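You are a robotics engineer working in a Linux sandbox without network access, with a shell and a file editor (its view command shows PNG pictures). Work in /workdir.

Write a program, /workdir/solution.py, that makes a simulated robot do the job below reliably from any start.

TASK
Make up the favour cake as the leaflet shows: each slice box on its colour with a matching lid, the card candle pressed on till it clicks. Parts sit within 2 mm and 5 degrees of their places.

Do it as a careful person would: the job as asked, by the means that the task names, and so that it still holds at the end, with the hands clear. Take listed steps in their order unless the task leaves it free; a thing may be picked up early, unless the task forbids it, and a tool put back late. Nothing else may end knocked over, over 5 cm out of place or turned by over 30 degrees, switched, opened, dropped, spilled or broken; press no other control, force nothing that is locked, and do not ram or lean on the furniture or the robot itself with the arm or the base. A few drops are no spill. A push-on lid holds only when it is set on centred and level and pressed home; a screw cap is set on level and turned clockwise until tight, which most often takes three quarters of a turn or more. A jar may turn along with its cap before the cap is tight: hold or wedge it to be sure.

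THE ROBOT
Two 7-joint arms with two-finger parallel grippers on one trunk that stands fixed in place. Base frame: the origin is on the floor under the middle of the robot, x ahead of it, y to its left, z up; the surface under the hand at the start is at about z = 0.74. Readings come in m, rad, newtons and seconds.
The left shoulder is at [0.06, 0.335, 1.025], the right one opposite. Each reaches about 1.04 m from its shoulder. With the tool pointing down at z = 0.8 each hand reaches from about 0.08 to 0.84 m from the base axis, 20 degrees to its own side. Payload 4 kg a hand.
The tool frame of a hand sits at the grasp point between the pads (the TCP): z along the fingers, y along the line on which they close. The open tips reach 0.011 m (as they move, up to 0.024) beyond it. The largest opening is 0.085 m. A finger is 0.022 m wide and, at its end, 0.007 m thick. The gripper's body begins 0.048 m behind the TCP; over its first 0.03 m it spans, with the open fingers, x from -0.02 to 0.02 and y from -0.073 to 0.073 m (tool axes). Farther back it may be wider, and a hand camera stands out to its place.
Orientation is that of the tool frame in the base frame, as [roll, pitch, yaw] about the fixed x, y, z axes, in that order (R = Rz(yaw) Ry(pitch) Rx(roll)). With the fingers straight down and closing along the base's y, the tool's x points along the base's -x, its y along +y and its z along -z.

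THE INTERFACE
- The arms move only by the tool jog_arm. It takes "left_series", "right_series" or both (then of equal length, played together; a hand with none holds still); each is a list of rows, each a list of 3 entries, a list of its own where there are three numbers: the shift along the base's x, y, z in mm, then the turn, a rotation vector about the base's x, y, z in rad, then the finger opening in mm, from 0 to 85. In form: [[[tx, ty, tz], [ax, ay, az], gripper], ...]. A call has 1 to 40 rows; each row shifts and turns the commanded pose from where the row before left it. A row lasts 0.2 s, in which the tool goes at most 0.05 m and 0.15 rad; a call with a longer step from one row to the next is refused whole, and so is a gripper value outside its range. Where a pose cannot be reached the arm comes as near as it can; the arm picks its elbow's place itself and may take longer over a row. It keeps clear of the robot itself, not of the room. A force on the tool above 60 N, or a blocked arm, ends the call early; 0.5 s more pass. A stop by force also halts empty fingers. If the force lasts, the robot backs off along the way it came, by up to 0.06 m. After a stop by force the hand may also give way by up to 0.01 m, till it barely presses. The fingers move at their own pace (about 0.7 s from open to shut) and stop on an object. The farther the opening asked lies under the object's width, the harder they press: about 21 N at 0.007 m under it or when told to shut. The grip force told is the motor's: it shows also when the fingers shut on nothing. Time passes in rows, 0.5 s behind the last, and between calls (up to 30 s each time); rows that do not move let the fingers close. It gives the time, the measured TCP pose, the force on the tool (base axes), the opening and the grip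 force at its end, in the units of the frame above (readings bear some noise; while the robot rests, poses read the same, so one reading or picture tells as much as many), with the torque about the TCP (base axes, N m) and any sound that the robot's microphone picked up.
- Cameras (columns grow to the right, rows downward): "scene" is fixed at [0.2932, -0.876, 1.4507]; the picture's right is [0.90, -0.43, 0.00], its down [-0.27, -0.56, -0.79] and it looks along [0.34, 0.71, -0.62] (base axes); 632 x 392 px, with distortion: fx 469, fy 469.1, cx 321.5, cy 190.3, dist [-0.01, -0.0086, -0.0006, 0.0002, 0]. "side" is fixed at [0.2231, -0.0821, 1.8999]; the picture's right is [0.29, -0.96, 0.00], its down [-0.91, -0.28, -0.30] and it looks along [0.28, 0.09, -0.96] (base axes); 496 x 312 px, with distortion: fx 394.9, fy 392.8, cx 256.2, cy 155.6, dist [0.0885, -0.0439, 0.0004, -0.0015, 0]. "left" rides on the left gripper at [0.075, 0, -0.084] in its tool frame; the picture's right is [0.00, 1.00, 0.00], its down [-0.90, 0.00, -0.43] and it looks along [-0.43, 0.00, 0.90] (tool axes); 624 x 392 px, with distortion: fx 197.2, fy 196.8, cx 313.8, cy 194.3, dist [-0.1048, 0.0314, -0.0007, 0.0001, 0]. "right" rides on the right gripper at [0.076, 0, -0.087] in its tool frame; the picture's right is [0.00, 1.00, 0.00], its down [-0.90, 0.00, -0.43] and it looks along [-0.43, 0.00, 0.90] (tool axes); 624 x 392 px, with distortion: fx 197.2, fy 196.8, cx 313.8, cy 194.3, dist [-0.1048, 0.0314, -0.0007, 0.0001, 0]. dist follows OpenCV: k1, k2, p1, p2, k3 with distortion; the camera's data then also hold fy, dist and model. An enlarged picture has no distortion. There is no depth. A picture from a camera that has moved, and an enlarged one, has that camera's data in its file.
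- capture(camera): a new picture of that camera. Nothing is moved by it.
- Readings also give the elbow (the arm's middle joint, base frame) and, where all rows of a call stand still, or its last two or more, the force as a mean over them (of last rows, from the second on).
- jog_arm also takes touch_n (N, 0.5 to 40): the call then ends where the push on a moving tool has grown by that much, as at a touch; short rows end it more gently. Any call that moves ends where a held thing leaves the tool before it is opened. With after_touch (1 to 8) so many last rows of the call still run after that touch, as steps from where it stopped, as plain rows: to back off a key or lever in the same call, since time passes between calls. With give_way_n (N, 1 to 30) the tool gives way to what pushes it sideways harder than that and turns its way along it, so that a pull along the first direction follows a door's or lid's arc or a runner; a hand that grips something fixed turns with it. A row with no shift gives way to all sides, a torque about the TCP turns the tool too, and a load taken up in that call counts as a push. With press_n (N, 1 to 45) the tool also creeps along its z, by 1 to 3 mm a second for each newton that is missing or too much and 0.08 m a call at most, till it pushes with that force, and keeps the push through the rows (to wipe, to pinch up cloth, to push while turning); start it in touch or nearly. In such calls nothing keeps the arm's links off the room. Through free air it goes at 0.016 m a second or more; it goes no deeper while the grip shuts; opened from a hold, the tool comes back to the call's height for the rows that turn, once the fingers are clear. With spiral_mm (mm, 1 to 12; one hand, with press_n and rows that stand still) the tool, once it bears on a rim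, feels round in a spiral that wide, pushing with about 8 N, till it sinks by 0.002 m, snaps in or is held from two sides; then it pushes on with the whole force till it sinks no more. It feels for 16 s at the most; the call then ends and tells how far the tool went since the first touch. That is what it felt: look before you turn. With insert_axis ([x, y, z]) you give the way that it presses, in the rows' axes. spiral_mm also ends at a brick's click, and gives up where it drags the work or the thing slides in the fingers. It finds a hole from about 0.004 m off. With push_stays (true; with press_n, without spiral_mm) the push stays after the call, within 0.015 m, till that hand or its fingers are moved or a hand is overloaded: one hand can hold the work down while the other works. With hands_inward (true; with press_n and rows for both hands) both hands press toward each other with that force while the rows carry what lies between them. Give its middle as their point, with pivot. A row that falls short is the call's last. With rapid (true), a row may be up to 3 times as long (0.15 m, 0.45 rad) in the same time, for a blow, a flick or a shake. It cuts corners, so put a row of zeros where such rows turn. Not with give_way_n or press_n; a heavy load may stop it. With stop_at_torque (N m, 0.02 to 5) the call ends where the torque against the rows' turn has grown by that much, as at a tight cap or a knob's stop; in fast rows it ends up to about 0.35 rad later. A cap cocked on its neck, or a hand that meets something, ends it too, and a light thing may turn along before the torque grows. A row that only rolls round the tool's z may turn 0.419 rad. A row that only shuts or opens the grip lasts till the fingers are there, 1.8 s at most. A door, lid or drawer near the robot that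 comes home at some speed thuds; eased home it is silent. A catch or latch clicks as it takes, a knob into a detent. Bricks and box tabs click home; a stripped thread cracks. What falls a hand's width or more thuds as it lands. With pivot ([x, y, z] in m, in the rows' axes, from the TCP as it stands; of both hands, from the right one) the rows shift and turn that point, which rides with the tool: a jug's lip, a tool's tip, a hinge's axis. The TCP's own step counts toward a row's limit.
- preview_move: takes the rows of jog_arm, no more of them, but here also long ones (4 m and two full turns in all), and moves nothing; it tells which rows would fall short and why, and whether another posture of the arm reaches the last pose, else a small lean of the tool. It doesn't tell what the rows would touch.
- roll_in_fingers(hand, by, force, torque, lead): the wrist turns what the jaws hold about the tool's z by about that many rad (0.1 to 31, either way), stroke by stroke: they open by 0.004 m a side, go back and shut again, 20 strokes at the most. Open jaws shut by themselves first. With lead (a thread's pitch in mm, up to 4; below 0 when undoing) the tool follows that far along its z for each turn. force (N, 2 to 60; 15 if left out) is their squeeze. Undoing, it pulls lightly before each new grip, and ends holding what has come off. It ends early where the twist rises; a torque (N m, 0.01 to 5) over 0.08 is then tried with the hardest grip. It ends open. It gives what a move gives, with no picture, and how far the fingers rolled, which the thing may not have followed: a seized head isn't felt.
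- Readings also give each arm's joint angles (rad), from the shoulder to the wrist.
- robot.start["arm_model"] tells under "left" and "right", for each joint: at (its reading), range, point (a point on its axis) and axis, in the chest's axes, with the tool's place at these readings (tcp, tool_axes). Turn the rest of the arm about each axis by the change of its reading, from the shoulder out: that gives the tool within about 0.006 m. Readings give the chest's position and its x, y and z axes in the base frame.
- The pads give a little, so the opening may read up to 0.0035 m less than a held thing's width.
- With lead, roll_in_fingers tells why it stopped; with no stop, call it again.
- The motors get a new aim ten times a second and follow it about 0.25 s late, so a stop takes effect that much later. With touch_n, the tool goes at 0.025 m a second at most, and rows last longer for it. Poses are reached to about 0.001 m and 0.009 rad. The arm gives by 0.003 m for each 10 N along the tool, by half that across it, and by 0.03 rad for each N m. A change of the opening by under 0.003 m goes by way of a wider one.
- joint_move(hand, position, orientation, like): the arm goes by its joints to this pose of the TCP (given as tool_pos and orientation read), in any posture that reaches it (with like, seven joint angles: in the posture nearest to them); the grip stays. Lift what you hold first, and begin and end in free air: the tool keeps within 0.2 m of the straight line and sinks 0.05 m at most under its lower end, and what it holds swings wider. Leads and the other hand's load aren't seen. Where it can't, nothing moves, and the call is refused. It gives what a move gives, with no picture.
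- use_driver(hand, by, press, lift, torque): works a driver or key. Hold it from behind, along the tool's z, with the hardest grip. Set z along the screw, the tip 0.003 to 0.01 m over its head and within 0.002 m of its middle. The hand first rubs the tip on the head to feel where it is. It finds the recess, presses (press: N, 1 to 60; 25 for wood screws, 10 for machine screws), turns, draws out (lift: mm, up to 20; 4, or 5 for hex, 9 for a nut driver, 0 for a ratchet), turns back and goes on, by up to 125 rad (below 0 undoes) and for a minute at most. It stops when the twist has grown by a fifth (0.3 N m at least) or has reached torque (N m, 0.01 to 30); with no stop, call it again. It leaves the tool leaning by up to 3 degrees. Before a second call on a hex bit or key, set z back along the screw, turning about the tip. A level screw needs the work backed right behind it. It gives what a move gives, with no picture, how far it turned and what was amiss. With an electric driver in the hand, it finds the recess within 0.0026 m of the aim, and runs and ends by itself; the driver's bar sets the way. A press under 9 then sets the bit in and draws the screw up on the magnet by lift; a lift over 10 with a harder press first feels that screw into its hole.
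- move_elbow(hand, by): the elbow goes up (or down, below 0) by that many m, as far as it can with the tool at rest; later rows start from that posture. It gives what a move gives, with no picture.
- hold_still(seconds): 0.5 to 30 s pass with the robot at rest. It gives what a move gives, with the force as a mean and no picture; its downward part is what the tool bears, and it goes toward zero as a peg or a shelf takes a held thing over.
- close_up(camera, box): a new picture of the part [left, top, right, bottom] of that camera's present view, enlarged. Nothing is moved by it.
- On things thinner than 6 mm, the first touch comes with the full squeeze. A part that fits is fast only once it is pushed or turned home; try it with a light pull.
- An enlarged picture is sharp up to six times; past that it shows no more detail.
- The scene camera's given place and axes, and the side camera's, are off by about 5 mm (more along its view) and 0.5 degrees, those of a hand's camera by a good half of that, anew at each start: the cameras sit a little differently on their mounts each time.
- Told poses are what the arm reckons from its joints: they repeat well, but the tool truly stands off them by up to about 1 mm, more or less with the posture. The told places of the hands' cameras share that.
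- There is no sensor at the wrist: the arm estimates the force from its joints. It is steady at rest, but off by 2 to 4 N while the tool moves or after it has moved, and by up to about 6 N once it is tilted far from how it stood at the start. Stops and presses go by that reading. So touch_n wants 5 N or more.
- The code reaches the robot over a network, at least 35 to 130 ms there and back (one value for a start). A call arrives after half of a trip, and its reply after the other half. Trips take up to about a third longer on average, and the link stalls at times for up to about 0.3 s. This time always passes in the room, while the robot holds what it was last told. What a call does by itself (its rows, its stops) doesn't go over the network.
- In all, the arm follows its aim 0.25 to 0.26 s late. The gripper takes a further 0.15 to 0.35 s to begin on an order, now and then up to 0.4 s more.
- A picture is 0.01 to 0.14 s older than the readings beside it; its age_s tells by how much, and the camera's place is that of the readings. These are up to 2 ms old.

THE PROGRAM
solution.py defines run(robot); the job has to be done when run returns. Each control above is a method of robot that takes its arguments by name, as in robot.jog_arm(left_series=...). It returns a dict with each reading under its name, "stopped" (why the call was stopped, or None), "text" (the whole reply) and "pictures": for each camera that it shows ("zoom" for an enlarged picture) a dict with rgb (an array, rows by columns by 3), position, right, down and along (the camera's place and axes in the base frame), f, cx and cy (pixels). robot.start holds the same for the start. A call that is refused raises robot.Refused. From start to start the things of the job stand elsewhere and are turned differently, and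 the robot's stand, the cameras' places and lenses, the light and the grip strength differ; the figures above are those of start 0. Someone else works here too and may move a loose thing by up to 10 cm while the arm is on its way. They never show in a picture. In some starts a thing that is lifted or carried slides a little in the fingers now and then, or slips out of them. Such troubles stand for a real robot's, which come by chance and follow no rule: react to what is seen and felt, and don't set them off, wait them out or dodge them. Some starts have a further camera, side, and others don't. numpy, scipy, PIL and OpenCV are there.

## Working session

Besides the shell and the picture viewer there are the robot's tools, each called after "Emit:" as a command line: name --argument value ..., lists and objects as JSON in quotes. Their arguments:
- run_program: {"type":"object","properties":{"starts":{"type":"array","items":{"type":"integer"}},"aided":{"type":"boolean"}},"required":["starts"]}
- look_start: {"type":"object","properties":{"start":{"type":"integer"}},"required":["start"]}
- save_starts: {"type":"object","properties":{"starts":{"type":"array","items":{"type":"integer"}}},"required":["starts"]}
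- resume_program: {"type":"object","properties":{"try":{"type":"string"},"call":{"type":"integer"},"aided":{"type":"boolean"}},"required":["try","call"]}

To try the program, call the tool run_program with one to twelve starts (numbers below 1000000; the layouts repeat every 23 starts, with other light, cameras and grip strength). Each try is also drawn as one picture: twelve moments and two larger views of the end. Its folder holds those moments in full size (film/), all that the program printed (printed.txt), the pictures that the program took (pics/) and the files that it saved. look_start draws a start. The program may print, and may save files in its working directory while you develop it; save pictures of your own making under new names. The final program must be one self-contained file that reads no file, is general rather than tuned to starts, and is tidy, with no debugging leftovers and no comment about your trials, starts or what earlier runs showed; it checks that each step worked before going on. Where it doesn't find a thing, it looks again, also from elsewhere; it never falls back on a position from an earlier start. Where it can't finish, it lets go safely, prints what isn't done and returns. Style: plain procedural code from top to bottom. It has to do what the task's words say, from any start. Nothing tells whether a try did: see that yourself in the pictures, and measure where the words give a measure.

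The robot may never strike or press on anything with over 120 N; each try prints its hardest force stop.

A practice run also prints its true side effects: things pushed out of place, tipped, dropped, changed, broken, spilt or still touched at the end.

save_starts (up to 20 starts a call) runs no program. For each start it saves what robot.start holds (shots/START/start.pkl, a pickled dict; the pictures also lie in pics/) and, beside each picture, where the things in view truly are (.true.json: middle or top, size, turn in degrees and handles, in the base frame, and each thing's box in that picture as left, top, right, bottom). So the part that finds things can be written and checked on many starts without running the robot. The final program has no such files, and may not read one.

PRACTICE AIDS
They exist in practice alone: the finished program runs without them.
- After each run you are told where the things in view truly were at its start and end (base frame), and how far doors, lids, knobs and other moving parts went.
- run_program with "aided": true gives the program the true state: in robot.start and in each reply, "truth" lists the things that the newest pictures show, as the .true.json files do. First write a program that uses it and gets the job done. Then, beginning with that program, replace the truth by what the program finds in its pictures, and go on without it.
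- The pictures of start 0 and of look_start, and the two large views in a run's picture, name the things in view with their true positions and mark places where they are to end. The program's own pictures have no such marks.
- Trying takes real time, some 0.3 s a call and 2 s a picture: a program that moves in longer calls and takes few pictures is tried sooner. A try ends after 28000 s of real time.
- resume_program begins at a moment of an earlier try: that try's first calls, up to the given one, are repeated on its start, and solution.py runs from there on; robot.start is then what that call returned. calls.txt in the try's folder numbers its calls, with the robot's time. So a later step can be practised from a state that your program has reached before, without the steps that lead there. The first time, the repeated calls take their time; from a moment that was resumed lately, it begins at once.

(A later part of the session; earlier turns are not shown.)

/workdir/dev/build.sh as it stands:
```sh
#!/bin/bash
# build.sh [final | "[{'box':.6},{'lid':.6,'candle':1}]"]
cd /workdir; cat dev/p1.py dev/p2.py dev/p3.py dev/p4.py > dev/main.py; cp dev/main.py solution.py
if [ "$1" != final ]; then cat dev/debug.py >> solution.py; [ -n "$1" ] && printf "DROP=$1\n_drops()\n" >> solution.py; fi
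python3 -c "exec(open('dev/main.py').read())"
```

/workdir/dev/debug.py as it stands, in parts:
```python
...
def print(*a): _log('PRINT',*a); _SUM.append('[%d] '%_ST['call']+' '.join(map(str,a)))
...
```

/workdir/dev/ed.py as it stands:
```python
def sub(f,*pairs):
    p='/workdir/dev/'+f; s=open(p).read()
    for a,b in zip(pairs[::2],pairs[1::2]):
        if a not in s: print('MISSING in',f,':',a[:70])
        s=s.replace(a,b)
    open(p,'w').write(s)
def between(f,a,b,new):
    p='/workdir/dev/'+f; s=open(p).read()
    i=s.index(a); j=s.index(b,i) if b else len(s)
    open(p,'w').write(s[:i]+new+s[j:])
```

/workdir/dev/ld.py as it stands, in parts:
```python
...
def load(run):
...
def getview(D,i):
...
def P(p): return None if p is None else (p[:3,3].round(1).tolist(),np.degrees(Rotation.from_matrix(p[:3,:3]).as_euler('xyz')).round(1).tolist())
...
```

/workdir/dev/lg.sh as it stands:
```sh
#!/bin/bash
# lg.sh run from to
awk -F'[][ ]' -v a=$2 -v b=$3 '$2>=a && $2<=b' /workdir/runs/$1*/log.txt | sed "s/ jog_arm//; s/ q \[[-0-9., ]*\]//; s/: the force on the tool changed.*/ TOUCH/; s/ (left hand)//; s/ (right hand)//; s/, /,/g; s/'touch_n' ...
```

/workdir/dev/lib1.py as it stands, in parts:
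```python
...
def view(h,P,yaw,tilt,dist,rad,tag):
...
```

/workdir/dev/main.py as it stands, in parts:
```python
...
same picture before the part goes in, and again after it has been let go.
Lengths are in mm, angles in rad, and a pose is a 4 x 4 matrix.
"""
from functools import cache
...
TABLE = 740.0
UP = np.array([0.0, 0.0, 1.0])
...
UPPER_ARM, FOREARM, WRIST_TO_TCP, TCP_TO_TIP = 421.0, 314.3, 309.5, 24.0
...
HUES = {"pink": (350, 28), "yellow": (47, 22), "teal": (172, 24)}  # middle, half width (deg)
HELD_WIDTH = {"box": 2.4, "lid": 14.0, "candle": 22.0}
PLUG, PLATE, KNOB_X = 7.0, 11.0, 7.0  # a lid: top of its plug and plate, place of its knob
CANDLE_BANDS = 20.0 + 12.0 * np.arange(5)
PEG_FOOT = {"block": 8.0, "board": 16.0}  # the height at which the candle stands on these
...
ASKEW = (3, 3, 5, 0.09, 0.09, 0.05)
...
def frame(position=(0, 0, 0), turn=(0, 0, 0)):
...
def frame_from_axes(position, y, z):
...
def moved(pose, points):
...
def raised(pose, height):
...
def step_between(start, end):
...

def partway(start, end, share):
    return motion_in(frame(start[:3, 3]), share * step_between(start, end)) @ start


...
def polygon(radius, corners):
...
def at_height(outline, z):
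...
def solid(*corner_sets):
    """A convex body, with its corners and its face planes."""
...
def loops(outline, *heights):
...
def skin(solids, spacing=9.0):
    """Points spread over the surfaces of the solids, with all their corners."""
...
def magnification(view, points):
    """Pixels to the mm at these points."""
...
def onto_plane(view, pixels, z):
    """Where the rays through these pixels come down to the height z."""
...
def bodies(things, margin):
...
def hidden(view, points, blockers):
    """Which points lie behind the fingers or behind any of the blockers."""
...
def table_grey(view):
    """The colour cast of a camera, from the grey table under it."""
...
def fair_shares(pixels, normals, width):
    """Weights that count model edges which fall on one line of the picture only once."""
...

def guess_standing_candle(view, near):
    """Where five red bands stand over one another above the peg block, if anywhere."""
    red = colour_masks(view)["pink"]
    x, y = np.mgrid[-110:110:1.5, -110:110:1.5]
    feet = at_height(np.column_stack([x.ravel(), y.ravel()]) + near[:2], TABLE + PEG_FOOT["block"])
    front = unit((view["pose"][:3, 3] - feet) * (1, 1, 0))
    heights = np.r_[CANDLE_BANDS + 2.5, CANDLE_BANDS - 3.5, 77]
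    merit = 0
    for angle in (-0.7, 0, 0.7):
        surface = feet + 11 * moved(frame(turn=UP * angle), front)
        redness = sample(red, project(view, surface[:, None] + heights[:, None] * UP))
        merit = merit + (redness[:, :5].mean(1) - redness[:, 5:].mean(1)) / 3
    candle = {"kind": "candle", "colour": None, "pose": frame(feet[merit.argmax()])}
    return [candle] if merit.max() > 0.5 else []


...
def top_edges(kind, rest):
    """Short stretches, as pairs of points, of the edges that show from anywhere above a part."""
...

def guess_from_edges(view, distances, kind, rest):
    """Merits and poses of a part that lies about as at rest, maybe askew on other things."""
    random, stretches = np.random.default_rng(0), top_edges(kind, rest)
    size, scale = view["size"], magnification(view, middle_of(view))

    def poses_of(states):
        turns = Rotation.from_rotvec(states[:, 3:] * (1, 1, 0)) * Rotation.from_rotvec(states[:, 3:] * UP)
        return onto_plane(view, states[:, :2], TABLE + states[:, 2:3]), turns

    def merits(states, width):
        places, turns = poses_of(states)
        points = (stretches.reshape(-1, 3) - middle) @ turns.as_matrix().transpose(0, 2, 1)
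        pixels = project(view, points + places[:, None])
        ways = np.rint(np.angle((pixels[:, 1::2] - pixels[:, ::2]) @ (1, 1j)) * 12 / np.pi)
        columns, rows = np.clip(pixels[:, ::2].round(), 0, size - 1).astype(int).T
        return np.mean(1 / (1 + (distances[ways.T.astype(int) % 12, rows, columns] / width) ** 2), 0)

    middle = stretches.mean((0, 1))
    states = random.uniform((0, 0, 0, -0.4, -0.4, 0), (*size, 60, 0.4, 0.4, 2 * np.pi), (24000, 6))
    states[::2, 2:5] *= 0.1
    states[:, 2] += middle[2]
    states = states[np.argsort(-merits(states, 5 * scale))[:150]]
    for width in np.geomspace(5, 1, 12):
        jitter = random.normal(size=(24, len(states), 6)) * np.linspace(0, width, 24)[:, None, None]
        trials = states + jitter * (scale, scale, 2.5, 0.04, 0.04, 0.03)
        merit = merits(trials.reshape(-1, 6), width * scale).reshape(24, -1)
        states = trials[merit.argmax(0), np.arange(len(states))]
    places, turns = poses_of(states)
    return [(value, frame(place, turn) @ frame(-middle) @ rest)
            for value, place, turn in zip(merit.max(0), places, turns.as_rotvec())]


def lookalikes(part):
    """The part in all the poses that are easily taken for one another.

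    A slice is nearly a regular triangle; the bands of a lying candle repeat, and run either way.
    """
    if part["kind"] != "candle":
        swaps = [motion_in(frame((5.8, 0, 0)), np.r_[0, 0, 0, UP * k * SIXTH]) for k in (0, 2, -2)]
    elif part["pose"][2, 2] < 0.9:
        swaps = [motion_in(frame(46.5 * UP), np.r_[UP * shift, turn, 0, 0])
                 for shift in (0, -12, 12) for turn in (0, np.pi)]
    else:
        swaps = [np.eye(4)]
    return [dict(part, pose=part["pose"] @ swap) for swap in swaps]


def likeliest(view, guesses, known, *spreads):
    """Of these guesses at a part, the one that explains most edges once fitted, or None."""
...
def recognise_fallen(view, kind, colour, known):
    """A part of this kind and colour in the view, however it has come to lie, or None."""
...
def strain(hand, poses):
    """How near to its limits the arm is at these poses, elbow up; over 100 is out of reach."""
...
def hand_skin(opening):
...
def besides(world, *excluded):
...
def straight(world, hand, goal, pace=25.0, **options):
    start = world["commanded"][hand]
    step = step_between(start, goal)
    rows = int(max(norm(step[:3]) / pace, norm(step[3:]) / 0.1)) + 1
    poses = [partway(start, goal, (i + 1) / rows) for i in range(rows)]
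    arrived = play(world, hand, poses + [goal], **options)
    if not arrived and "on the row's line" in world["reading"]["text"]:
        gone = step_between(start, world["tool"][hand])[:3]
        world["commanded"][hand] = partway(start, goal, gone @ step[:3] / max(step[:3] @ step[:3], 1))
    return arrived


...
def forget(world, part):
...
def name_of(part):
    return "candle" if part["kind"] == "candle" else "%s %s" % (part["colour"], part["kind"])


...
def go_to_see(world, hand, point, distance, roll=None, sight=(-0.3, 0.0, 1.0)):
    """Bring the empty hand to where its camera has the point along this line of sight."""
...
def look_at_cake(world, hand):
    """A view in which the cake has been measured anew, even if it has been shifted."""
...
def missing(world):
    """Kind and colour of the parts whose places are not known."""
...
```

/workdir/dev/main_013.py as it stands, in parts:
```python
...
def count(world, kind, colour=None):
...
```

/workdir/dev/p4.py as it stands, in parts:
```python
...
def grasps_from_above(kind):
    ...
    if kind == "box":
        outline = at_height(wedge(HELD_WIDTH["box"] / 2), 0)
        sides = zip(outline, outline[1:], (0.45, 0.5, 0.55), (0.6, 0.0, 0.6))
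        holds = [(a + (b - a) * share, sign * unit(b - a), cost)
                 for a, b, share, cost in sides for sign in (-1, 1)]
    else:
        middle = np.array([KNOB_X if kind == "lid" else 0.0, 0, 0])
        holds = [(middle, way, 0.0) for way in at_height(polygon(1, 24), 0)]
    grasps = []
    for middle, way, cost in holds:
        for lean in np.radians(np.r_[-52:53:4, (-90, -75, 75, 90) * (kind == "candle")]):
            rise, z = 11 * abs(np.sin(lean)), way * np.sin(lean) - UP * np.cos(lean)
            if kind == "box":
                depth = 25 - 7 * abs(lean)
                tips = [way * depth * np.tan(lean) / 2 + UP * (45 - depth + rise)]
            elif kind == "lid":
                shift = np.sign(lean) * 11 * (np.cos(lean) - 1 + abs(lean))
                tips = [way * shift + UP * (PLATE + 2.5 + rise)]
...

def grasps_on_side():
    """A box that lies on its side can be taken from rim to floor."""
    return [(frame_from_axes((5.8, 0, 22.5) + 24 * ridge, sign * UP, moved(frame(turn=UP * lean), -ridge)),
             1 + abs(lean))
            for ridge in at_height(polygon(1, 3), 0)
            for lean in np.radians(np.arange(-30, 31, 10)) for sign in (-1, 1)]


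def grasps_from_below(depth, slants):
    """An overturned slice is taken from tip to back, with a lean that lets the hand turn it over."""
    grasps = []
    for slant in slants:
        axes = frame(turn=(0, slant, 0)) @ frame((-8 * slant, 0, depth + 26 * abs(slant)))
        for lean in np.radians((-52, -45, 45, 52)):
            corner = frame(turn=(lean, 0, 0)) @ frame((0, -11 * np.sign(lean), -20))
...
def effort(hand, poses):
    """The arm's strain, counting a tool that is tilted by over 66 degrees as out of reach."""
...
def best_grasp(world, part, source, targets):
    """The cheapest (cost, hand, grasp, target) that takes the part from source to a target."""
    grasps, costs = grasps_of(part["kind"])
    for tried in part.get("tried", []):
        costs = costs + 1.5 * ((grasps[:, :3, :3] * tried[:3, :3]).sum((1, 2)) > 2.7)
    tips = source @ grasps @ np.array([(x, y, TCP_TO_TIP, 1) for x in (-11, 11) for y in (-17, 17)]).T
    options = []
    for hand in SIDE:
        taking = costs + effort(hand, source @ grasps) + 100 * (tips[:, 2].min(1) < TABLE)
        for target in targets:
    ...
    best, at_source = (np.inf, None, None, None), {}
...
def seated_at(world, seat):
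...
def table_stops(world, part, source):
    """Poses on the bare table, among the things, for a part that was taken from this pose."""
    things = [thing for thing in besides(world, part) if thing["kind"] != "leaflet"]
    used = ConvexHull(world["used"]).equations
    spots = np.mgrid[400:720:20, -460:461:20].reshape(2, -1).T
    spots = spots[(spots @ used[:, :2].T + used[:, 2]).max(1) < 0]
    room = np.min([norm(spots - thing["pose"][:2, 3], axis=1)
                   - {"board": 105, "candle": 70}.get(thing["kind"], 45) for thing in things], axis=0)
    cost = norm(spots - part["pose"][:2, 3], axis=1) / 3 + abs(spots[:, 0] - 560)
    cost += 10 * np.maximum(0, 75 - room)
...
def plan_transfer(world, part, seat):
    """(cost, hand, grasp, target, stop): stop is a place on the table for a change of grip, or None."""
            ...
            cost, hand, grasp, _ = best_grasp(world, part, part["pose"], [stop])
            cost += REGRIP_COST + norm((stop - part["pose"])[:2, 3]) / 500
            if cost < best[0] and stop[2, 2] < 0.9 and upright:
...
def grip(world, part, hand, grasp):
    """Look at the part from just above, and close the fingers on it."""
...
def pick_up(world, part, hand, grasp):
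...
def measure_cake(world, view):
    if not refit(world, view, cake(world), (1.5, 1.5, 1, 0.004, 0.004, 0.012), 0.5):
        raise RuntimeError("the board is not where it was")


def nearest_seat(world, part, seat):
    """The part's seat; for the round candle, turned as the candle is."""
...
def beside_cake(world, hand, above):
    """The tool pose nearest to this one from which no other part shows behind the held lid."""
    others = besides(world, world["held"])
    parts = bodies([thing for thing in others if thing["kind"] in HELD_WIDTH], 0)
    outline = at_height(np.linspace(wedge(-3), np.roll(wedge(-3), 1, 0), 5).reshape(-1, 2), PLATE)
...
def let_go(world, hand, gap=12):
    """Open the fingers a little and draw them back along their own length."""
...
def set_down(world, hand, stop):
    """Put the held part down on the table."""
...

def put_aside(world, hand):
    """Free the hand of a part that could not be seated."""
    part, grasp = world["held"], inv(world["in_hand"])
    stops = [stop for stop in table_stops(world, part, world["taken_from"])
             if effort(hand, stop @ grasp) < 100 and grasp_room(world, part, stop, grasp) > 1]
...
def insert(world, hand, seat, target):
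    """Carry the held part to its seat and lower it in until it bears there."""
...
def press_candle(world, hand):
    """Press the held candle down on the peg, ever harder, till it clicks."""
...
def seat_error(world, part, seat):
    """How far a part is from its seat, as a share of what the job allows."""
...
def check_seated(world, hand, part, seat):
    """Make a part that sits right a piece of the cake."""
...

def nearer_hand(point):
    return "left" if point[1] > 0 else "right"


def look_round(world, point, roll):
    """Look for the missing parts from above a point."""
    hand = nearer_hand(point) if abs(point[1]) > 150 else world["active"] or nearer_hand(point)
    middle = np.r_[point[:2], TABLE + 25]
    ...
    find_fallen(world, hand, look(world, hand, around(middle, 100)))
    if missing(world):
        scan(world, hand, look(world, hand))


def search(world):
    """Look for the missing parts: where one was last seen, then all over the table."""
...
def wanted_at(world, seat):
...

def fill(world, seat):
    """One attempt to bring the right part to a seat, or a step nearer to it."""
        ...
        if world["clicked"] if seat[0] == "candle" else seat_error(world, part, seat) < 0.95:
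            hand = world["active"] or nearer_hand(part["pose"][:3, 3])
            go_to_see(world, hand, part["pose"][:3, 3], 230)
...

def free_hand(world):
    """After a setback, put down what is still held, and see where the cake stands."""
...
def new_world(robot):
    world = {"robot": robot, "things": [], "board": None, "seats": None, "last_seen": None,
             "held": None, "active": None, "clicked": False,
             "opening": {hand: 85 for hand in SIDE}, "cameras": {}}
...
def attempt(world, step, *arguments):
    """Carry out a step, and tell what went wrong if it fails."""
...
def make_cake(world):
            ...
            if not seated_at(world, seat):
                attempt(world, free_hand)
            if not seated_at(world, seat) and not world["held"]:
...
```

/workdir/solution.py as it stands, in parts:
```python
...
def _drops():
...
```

```bash
cd /workdir && dev/lg.sh 021_start26 0 14 | cut -c1-170; cat dev/st.py; dev/build.sh; grep -c "_drops()$\|^_resume" solution.py; cp dev/main.py dev/main_021.py
```

```text
[0 0s] FILL ('candle',None)
[1 699s]   . left 5  [547.7,86.2,947.2] F [-0.1,-0.9,-0.4] w 0.0853 0.0 
[2 699s]   fit#0 board 13 ([600.9,31.4,740.8],[0.0,0.0,-0.9]) share 0.87 moved 1.4
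[3 699s]   likeliest 38 candle
[3 699s]   fit#1 candle 1 ([600.9,31.3,759.3],[0.2,-0.0,-0.9]) share 1.00 moved 0.0
[4 699s]   likeliest 38 candle
[4 699s]   fit#2 candle 1 ([600.6,31.1,760.6],[0.1,0.0,-0.9]) share 1.00 moved 0.0
[4 699s]   likeliest 2 candle
[4 699s]   fit#3 candle 1 ([600.7,31.1,760.7],[0.1,0.0,-0.9]) share 1.00 moved 0.0
[4 699s] FALLEN view 3 missing [] candle ([600.7,31.1,760.7],[0.1,0.0,-0.9])
[4 699s] PLAN candle ([600.7,31.1,760.7],[0.1,0.0,-0.9]) 0.0 left lean 0 to None
[5 711s]   . left 14  [601.5,30.5,887.3] F [-1.7,-0.6,-1.0] w 0.04 0.1 
[6 711s]   likeliest 1 candle
[6 711s]   fit#4 candle 1 ([600.1,31.3,759.0],[0.3,-0.2,-0.9]) share 0.86 moved 0.0
[7 713s]   . left 2  [600.2,30.7,881.8] F [-0.1,-0.5,0.4] w 0.04 0.2 
[8 716s]   . left 11 {t8} [600.6,30.6,836.2] F [-2.3,-0.6,2.4] w 0.04 0.0 
[9 717s]   . left 1  [600.6,30.6,836.5] F [-1.2,-0.5,1.0] w 0.022 40.0 
[10 720s]   . left 17 {t10} [600.3,30.7,835.3] F [-1.8,0.0,1.5] w 0.022 39.5 !! ['heard: snap',"stopped in row 10 TOUCH
[11 721s]   . left 1  [600.5,30.7,835.4] F [-2.0,0.2,-0.1] w 0.0344 0.2 
[12 722s]   . left 4  [600.6,30.7,877.3] F [-1.4,-0.1,0.1] w 0.0344 0.1 
[13 722s]   fit#5 board 13 ([600.6,31.6,741.4],[0.0,0.0,-0.8]) share 0.86 moved 0.6
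[13 722s]   fit#6 candle 1 ([600.7,31.3,757.1],[0.1,-0.2,-0.7]) share 0.89 moved 0.3
[13 722s] SEATED True ('candle',None) ([0.0,-0.2,-0.4],[0.0,-0.2,-0.0])
[14 728s]   . left 21  [379.6,560.1,1039.4] F [-1.2,-1.5,0.5] w 0.0344 0.1 
[14 728s] PRINT the cake is made up
import glob,re,sys,pickle,numpy as np
for d in sorted(glob.glob('/workdir/runs/'+sys.argv[1])):
    L=open(d+'/log.txt').read()
    downs=[(m[1][0],float(m[2].split()[-1])) for m in re.finditer(r'DOWN (\w+) tool-goal \[(.*?)\]',L)]
    seated=[(m[1],eval(m[3])) for m in re.finditer(r"SEATED (\w+) (\(.*?\)) (\(.*\))",L)]
    e=np.array([[np.hypot(*s[0][:2]),abs(s[0][2]),np.abs(s[1][:2]).max()] for _,s in seated] or [[0,0,0]]).max(0)
    F=max(np.linalg.norm(eval(m[1])) for m in re.finditer(r' F (\[.*?\])',L))
    print(d.split('/')[-1],'downs',len(downs),[x for x in downs if x[1]>2.5],'seen err',e.round(1),'regrips',len(re.findall(r'PICK',L))-13,'maxF %.0f'%F,'sounds',re.findall(r"heard: ([a-z ]+)",L),'reach',L.count('out of reach'),re.findall(r'PRINT (.*)',L)[-1][:40])
0
```

```bash
cd /workdir && python3 - <<'E'
exec(open('/workdir/dev/ed.py').read())
sub('p4.py','''0.012), 0.5):
        raise RuntimeError("the board is not where it was")''','''0.012), 0.5):
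        world["cake_in_doubt"] = True
        raise RuntimeError("the board is not where it was")''',
'''        put_aside(world, hand)
        go_to_see(world, hand, world["board"]["pose"][:3, 3], 290)
        look_at_cake(world, hand)
''','''        world["cake_in_doubt"] = True
        put_aside(world, hand)
    if world["cake_in_doubt"]:
        middle = world["board"]["pose"][:3, 3]
        go_to_see(world, hand_for(world, middle), middle, 290)
        look_at_cake(world, world["active"])
        world["cake_in_doubt"] = False
''','"held": None, "active": None, "clicked": False,','"held": None, "active": None, "clicked": False, "cake_in_doubt": False,',
'''def nearer_hand(point):
    return "left" if point[1] > 0 else "right"
''','''def hand_for(world, point):
    """The hand to look at a point with."""
    if world["active"] and abs(point[1]) < 150:
        return world["active"]
    return "left" if point[1] > 0 else "right"
''',
'hand = nearer_hand(point) if abs(point[1]) > 150 else world["active"] or nearer_hand(point)','hand = hand_for(world, point)',
'hand = world["active"] or nearer_hand(part["pose"][:3, 3])','hand = hand_for(world, part["pose"][:3, 3])',
'def free_hand(','def recover(','attempt(world, free_hand)','attempt(world, recover)')
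E
dev/build.sh; cat > dev/lint.py <<'E'
import ast,re,sys,builtins
src=open('/workdir/dev/main.py').read(); t=ast.parse(src)
names=[n.id for n in ast.walk(t) if isinstance(n,ast.Name) and isinstance(n.ctx,ast.Load)]
top=set()
for n in t.body:
    if isinstance(n,ast.FunctionDef): top.add(n.name)
    elif isinstance(n,(ast.Import,ast.ImportFrom)): top|={a.asname or a.name for a in n.names}
    elif isinstance(n,ast.Assign): top|={x.id for tt in n.targets for x in ast.walk(tt) if isinstance(x,ast.Name)}
print('unused top',[x for x in top if x not in names])
for f in t.body:
    if isinstance(f,ast.FunctionDef):
        st={n.id for n in ast.walk(f) if isinstance(n,ast.Name) and isinstance(n.ctx,ast.Store)}|{n.arg for n in ast.walk(f) if isinstance(n,ast.arg)}|{n.name for n in ast.walk(f) if isinstance(n,ast.FunctionDef) and n is not f}
        ld={n.id for n in ast.walk(f) if isinstance(n,ast.Name) and isinstance(n.ctx,ast.Load)}
        if st-ld-{'_'}: print('unused in',f.name,st-ld-{'_'})
        if ld-st-top-set(dir(builtins)): print('UNDEFINED in',f.name,ld-st-top-set(dir(builtins)))
        if st&top: print('shadow in',f.name,st&top)
for i,l in enumerate(src.split('\n')):
    if len(l)>100: print(i+1,len(l),l)
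E
python3 dev/lint.py
```

```text
unused top ['run']
UNDEFINED in attempt {'trouble'}
175 101     lines = loops(plate, PLUG, PLATE) + loops(plug, 0) + loops(polygon(7.25, 20) + (KNOB_X, 0), 23.9)
413 101         weights *= fair_shares(pixels, normals, max(1.5, 1.2 * magnification(view, points)))[:, None]
414 101         steps = random.normal(size=(count, 6)) * spread * scale * np.linspace(0, 1.6, count)[:, None]
506 105     downs = {"box": [UP, *sides], "lid": [*(sides + 1.3 * UP), *(sides - 0.5 * UP)], "candle": sides[:1]}
576 106         turns = Rotation.from_rotvec(states[:, 3:] * (1, 1, 0)) * Rotation.from_rotvec(states[:, 3:] * UP)
585 101         return np.mean(1 / (1 + (distances[ways.T.astype(int) % 12, rows, columns] / width) ** 2), 0)
654 102         for merit, pose in sorted(guess_from_edges(view, distances, kind, rest), key=lambda g: -g[0]):
663 106         guesses += [{"kind": kind, "colour": None, "pose": raised(thing["pose"], PEG_FOOT[thing["kind"]])}
755 101     rows = 8 * max(norm(steps[:, :3], axis=1).max() / pace, norm(steps[:, 3:], axis=1).max() / 0.135)
794 102         world["commanded"][hand] = partway(start, goal, gone @ step[:3] / max(step[:3] @ step[:3], 1))
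901 103         pixels = cv2.projectPoints(slopes, np.zeros(3), np.zeros(3), camera["lens"], camera["dist"])[0]
1011 106     for roll, aside, distance in ((2.3, 0.3, 290), (0.8, -0.3, 270), (-0.8, 0.3, 270), (-2.3, -0.3, 290)):
1033 102     wanted = {(kind, colour): 2 for kind in ("box", "lid") for colour in HUES} | {("candle", None): 1}
1042 110             world["things"] += [candle, {"kind": "block", "pose": raised(candle["pose"], -PEG_FOOT["block"])}]
1056 105             part = likeliest(close, lookalikes(part) + lookalikes(again or part), world["things"], ASKEW)
1117 107     return [(frame_from_axes((5.8, 0, 22.5) + 24 * ridge, sign * UP, moved(frame(turn=UP * lean), -ridge)),
1124 101     """An overturned slice is taken from tip to back, with a lean that lets the hand turn it over."""
1153 107     return np.vstack([hand_skin(opening), skin([solid(a["corners"], b["corners"]) for a, b in ends], 4.0)])
1172 102     tips = source @ grasps @ np.array([(x, y, TCP_TO_TIP, 1) for x in (-11, 11) for y in (-17, 17)]).T
1230 102                    - {"board": 105, "candle": 70}.get(thing["kind"], 45) for thing in things], axis=0)
1242 104     """(cost, hand, grasp, target, stop): stop is a place on the table for a change of grip, or None."""
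1283 105     if not straight(world, hand, goal, 5.0, touch_n=8) and norm((world["tool"][hand] - goal)[:3, 3]) > 3:
1343 101             view = {"pose": pose @ world["cameras"][hand]["mount"], "lens": np.eye(3), "fingers": []}
1345 111             options.append((distance + 15 * hidden(view, behind, parts).sum() + 10 * strain(hand, pose), pose))
1377 102     stops.sort(key=lambda stop: effort(hand, stop @ grasp) + norm((stop - part["pose"])[:2, 3]) / 200)
1490 108         raise RuntimeError("a %s was not found" % name_of(dict(zip(("kind", "colour"), missing(world)[0]))))
1535 115     cost, hand, grasp, target, stop, part = plans[np.argmin([plan[0] for plan in plans] + 50 * np.array(standing))]
1582 102             "mount": inv(world["tool"][hand]) @ view["pose"], "error": np.eye(4), "calibrated": False,
1627 105     unseated = [name_of(wanted_at(world, seat)) for seat in world["seats"] if not seated_at(world, seat)]
```

```bash
cd /workdir && cp dev/main.py dev/main_pre_tidy.py && python3 - <<'E'
exec(open('/workdir/dev/ed.py').read())
sub('p1.py',
'''    lines = loops(plate, PLUG, PLATE) + loops(plug, 0) + loops(polygon(7.25, 20) + (KNOB_X, 0), 23.9)
''','''    lines = loops(plate, PLUG, PLATE) + loops(plug, 0)
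    lines += loops(polygon(7.25, 20) + (KNOB_X, 0), 23.9)
''',
'''Lengths are in mm, angles in rad, and a pose is a 4 x 4 matrix.
''','''A part that has been moved or has slipped is sought again and taken as it lies.

Lengths are in mm, angles in rad, and a pose is a 4 x 4 matrix. A thing is a
dict of kind, colour and pose; all that is known so far is kept in the dict world.
''')
sub('p2.py',
'''        weights *= fair_shares(pixels, normals, max(1.5, 1.2 * magnification(view, points)))[:, None]
        steps = random.normal(size=(count, 6)) * spread * scale * np.linspace(0, 1.6, count)[:, None]
''','''        line_width = max(1.5, 1.2 * magnification(view, points))
        weights *= fair_shares(pixels, normals, line_width)[:, None]
        steps = random.normal(size=(count, 6)) * np.linspace(0, 1.6 * scale * spread, count)
''',
'''    downs = {"box": [UP, *sides], "lid": [*(sides + 1.3 * UP), *(sides - 0.5 * UP)], "candle": sides[:1]}
''','''    downs = {"box": [UP, *sides], "lid": [*(sides + 1.3 * UP), *(sides - 0.5 * UP)],
             "candle": sides[:1]}
''',
'''        turns = Rotation.from_rotvec(states[:, 3:] * (1, 1, 0)) * Rotation.from_rotvec(states[:, 3:] * UP)
        return onto_plane(view, states[:, :2], TABLE + states[:, 2:3]), turns
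''','''        tilts, yaws = [Rotation.from_rotvec(states[:, 3:] * axes) for axes in (1 - UP, UP)]
        return onto_plane(view, states[:, :2], TABLE + states[:, 2:3]), tilts * yaws
''',
'''        return np.mean(1 / (1 + (distances[ways.T.astype(int) % 12, rows, columns] / width) ** 2), 0)
''','''        misses = distances[ways.T.astype(int) % 12, rows, columns]
        return np.mean(1 / (1 + (misses / width) ** 2), 0)
''',
'''    """Merits and poses of a part that lies about as at rest, maybe askew on other things."""
    random, stretches = np.random.default_rng(0), top_edges(kind, rest)
''','''    """Merits and poses, best first, of a part that lies about as at rest, maybe on other things.

    A state is the pixel of the part's middle, its height, its two tilts and its yaw.
    """
    random, stretches = np.random.default_rng(0), top_edges(kind, rest)
    middle = stretches.mean((0, 1))
''',
'''    middle = stretches.mean((0, 1))
    states = random''','''    states = random''',
'''    return [(value, frame(place, turn) @ frame(-middle) @ rest)
            for value, place, turn in zip(merit.max(0), places, turns.as_rotvec())]
''','''    return [(merit[:, i].max(), frame(places[i], turns[i].as_rotvec()) @ frame(-middle) @ rest)
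            for i in np.argsort(-merit.max(0), kind="stable")]
''',
'''sorted(guess_from_edges(view, distances, kind, rest), key=lambda g: -g[0]):''','''guess_from_edges(view, distances, kind, rest):''',
'''        guesses += [{"kind": kind, "colour": None, "pose": raised(thing["pose"], PEG_FOOT[thing["kind"]])}
''','''        guesses += [candle_at(raised(thing["pose"], PEG_FOOT[thing["kind"]]))
''',
'''    candle = {"kind": "candle", "colour": None, "pose": frame(feet[merit.argmax()])}
    return [candle] if merit.max() > 0.5 else []
''','''    return [candle_at(frame(feet[merit.argmax()]))] if merit.max() > 0.5 else []
''',
'''def guess_standing_candle(''','''def candle_at(pose):
    return {"kind": "candle", "colour": None, "pose": pose}


def guess_standing_candle(''')
sub('p3.py',
'''    rows = 8 * max(norm(steps[:, :3], axis=1).max() / pace, norm(steps[:, 3:], axis=1).max() / 0.135)
''','''    shift, turn = norm(steps[:, :3], axis=1).max(), norm(steps[:, 3:], axis=1).max()
    rows = len(steps) * max(shift / pace, turn / 0.135)
''',
'''        gone = step_between(start, world["tool"][hand])[:3]
        world["commanded"][hand] = partway(start, goal, gone @ step[:3] / max(step[:3] @ step[:3], 1))
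''','''        gone, way = step_between(start, world["tool"][hand])[:3], step[:3]
        world["commanded"][hand] = partway(start, goal, gone @ way / max(way @ way, 1))
''',
'''        pixels = cv2.projectPoints(slopes, np.zeros(3), np.zeros(3), camera["lens"], camera["dist"])[0]
''','''        pixels, _ = cv2.projectPoints(slopes, np.zeros(3), np.zeros(3),
                                      camera["lens"], camera["dist"])
''',
'''    for roll, aside, distance in ((2.3, 0.3, 290), (0.8, -0.3, 270), (-0.8, 0.3, 270), (-2.3, -0.3, 290)):
''','''    for roll, aside, distance in ((2.3, 0.3, 290), (0.8, -0.3, 270),
                                  (-0.8, 0.3, 270), (-2.3, -0.3, 290)):
''',
'''    wanted = {(kind, colour): 2 for kind in ("box", "lid") for colour in HUES} | {("candle", None): 1}
    return [name for name, number in wanted.items() if known.count(name) < number]
''','''    return [name for name, number in PARTS.items() if known.count(name) < number]
''',
'''            world["things"] += [candle, {"kind": "block", "pose": raised(candle["pose"], -PEG_FOOT["block"])}]
''','''            block = {"kind": "block", "pose": raised(candle["pose"], -PEG_FOOT["block"])}
            world["things"] += [candle, block]
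''',
'''            part = likeliest(close, lookalikes(part) + lookalikes(again or part), world["things"], ASKEW)
''','''            guesses = lookalikes(part) + (lookalikes(again) if again else [])
            part = likeliest(close, guesses, world["things"], ASKEW)
''',
'''    return "candle" if part["kind"] == "candle" else "%s %s" % (part["colour"], part["kind"])
''','''    return "candle" if part["kind"] == "candle" else part["colour"] + " " + part["kind"]
''')
sub('p1.py','''HELD_WIDTH = {''','''PARTS = {(kind, colour): 2 for kind in ("box", "lid") for colour in HUES} | {("candle", None): 1}
HELD_WIDTH = {''')
between('p4.py','def grasps_on_side():','    grasps = []\n    for slant','''def grasps_on_side():
    """A box that lies on its side can be taken from rim to floor."""
    grasps = []
    for ridge in at_height(polygon(1, 3), 0):
        for lean in np.radians(np.arange(-30, 31, 10)):
            z = moved(frame(turn=UP * lean), -ridge)
            grasps += [(frame_from_axes(SLICE_CENTRE + 24 * ridge, sign * UP, z), 1 + abs(lean))
                       for sign in (-1, 1)]
    return grasps


def grasps_from_below(depth, slants):
    """An overturned slice is taken from tip to back, leaning so that it can be turned over."""
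''')
sub('p1.py','''CANDLE_BANDS = 20''','''SLICE_CENTRE = np.array([5.8, 0.0, 0.0])  # equally far from a slice's sides and back
CANDLE_BANDS = 20''')
sub('p2.py','frame((5.8, 0, 0))','frame(SLICE_CENTRE)')
sub('p4.py',
'''    return np.vstack([hand_skin(opening), skin([solid(a["corners"], b["corners"]) for a, b in ends], 4.0)])
''','''    ways = [solid(wide["corners"], shut["corners"]) for wide, shut in ends]
    return np.vstack([hand_skin(opening), skin(ways, 4.0)])
''',
'''    tips = source @ grasps @ np.array([(x, y, TCP_TO_TIP, 1) for x in (-11, 11) for y in (-17, 17)]).T
''','''    tips = np.array([(x, y, TCP_TO_TIP, 1) for x in (-11, 11) for y in (-17, 17)])
    in_table = (source @ grasps @ tips.T)[:, 2].min(1) < TABLE
''','100 * (tips[:, 2].min(1) < TABLE)','100 * in_table',
'''    room = np.min([norm(spots - thing["pose"][:2, 3], axis=1)
                   - {"board": 105, "candle": 70}.get(thing["kind"], 45) for thing in things], axis=0)
''','''    radius = {"board": 105, "candle": 70, "box": 45, "lid": 45, "block": 45}
    room = np.min([norm(spots - thing["pose"][:2, 3], axis=1) - radius[thing["kind"]]
                   for thing in besides(world, part) if thing["kind"] in radius], axis=0)
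''','''    things = [thing for thing in besides(world, part) if thing["kind"] != "leaflet"]
''','',
'''    """(cost, hand, grasp, target, stop): stop is a place on the table for a change of grip, or None."""
''','''    """The cheapest (cost, hand, grasp, target, stop) that brings a part toward its seat.

    stop is a pose on the table at which the grip is changed, or None for the direct way.
    """
''',
'''    if not straight(world, hand, goal, 5.0, touch_n=8) and norm((world["tool"][hand] - goal)[:3, 3]) > 3:
''','''    arrived = straight(world, hand, goal, 5.0, touch_n=8)
    if not arrived and norm((world["tool"][hand] - goal)[:3, 3]) > 3:
''',
'''            view = {"pose": pose @ world["cameras"][hand]["mount"], "lens": np.eye(3), "fingers": []}
''','''            view = {"pose": pose @ mount, "lens": np.eye(3), "fingers": []}
''','''    others = besides(world, world["held"])
    parts = bodies(''','''    others, mount = besides(world, world["held"]), world["cameras"][hand]["mount"]
    parts = bodies(''',
'''            options.append((distance + 15 * hidden(view, behind, parts).sum() + 10 * strain(hand, pose), pose))
''','''            clutter = hidden(view, behind, parts).sum()
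            options.append((distance + 15 * clutter + 10 * strain(hand, pose), pose))
''',
'''    stops.sort(key=lambda stop: effort(hand, stop @ grasp) + norm((stop - part["pose"])[:2, 3]) / 200)
    set_down(world, hand, stops[0] if stops else world["taken_from"])
''','''    costs = [effort(hand, stop @ grasp) + distance_between(stop, part["pose"]) / 200
             for stop in stops]
    set_down(world, hand, stops[np.argmin(costs)] if stops else world["taken_from"])
''','norm((stop - part["pose"])[:2, 3]) / 500','distance_between(stop, part["pose"]) / 500',
'norm((world["tool"][hand] - goal)[:3, 3]) > 3','distance_between(world["tool"][hand], goal) > 3',
'''    if missing(world):
        raise RuntimeError("a %s was not found" % name_of(dict(zip(("kind", "colour"), missing(world)[0]))))
''','''    names = [name_of({"kind": kind, "colour": colour}) for kind, colour in missing(world)]
    if names:
        raise RuntimeError("not found: " + ", ".join(names))
''',
'''            "mount": inv(world["tool"][hand]) @ view["pose"], "error": np.eye(4), "calibrated": False,
            "lens": view["lens"], "dist": np.array(picture["dist"], float),
            "size": view["size"], "grey": table_grey(view)}
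''','''            "mount": inv(world["tool"][hand]) @ view["pose"], "error": np.eye(4),
            "lens": view["lens"], "dist": np.array(picture["dist"], float),
            "size": view["size"], "grey": table_grey(view), "calibrated": False}
''',
'''    unseated = [name_of(wanted_at(world, seat)) for seat in world["seats"] if not seated_at(world, seat)]
''','''    unseated = [name_of(wanted_at(world, seat))
                for seat in world["seats"] if not seated_at(world, seat)]
''')
sub('p1.py','''def partway(''','''def distance_between(start, end):
    return norm(end[:3, 3] - start[:3, 3])


def partway(''')
between('p4.py','def fill(world, seat):','def recover(','''def bring(world, part, seat, plan):
    """Carry out a plan: seat the part, or set it down for a change of grip."""
    cost, hand, grasp, target, stop = plan
    if cost == np.inf:
        forget(world, part)
        raise RuntimeError("the %s cannot be gripped as it lies" % name_of(part))
    if stop is not None:
        pick_up(world, part, hand, grasp)
        set_down(world, hand, stop)
        part["tried"].pop()
        return
    if part["kind"] == "candle" and seat_error(world, part, seat) < 3:
        grip(world, part, hand, grasp)
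    else:
        pick_up(world, part, hand, grasp)
        insert(world, hand, seat, target)
    if part["kind"] == "candle":
        press_candle(world, hand)
    part["pose"] = nearest_seat(world, part, seat)
    let_go(world, hand)
    check_seated(world, hand, part, seat)


def fill(world, seat):
    """One attempt to bring the right part to a seat; one that has fallen is taken first."""
    search(world)
    wanted = wanted_at(world, seat)
    parts = [thing for thing in world["things"]
             if wanted.items() <= thing.items() and "seat" not in thing]
    for part in parts:
        if world["clicked"] if seat[0] == "candle" else seat_error(world, part, seat) < 0.95:
            hand = hand_for(world, part["pose"][:3, 3])
            go_to_see(world, hand, part["pose"][:3, 3], 230)
            check_seated(world, hand, part, seat)
            return
    plans = [plan_transfer(world, part, seat) for part in parts]
    standing = [part["pose"][2, 2] > 0.997 and part["pose"][2, 3] < TABLE + 5 for part in parts]
    choice = np.argmin([plan[0] for plan in plans] + 50 * np.array(standing))
    bring(world, parts[choice], seat, plans[choice])


''')
E
dev/build.sh; python3 dev/lint.py; python3 dev/t5.py | grep -E "^[0-9]+ "; python3 - <<'E'
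exec(open('/workdir/dev/ld.py').read())
D,d=load('015_start25')
for i in (362,369,370):
    V=D['views'][i]; r=recognise_fallen(getview(D,i),'candle',None,[t for t in V['things'] if t['kind']!='candle']); print(i,r and moved(r['pose'],52.5*UP), r and P(r['pose']))
D,d=load('015_start29')
for i in (355,359):
    V=D['views'][i]; r=recognise_fallen(getview(D,i),'lid','yellow',V['things']); print(i, r and P(r['pose']))
E
```

```text
unused top ['run']
UNDEFINED in attempt {'trouble'}
3 13.346569629945169 right ([4.7, 6.4, -7.0], [-23.6, -42.5, 106.5]) ([563.6, -186.3, 775.5], [69.7, 0.0, -150.0])
2 12.582111335937318 right ([4.4, 9.0, -6.2], [-26.7, -48.8, 110.7]) ([466.3, -23.6, 775.5], [69.7, 0.0, -120.0])
2 15.926112438699908 right ([-4.9, -6.4, -0.6], [-37.7, -38.4, -64.4]) ([563.6, -306.3, 775.5], [-69.7, 0.0, 30.0])
362 [590.93 -65.07 820.52] ([614.4, -23.0, 799.7], [62.2, -31.8, -13.6])
369 [590.51 -65.59 819.09] ([614.2, -23.3, 799.0], [-54.7, -48.5, 122.8])
370 [590.42 -65.58 819.15] ([614.1, -23.3, 799.0], [67.2, -8.0, -25.9])
355 ([563.1, -143.2, 761.8], [-178.7, -25.5, 58.2])
359 ([563.6, -143.4, 760.7], [-174.4, -24.3, 57.0])
```

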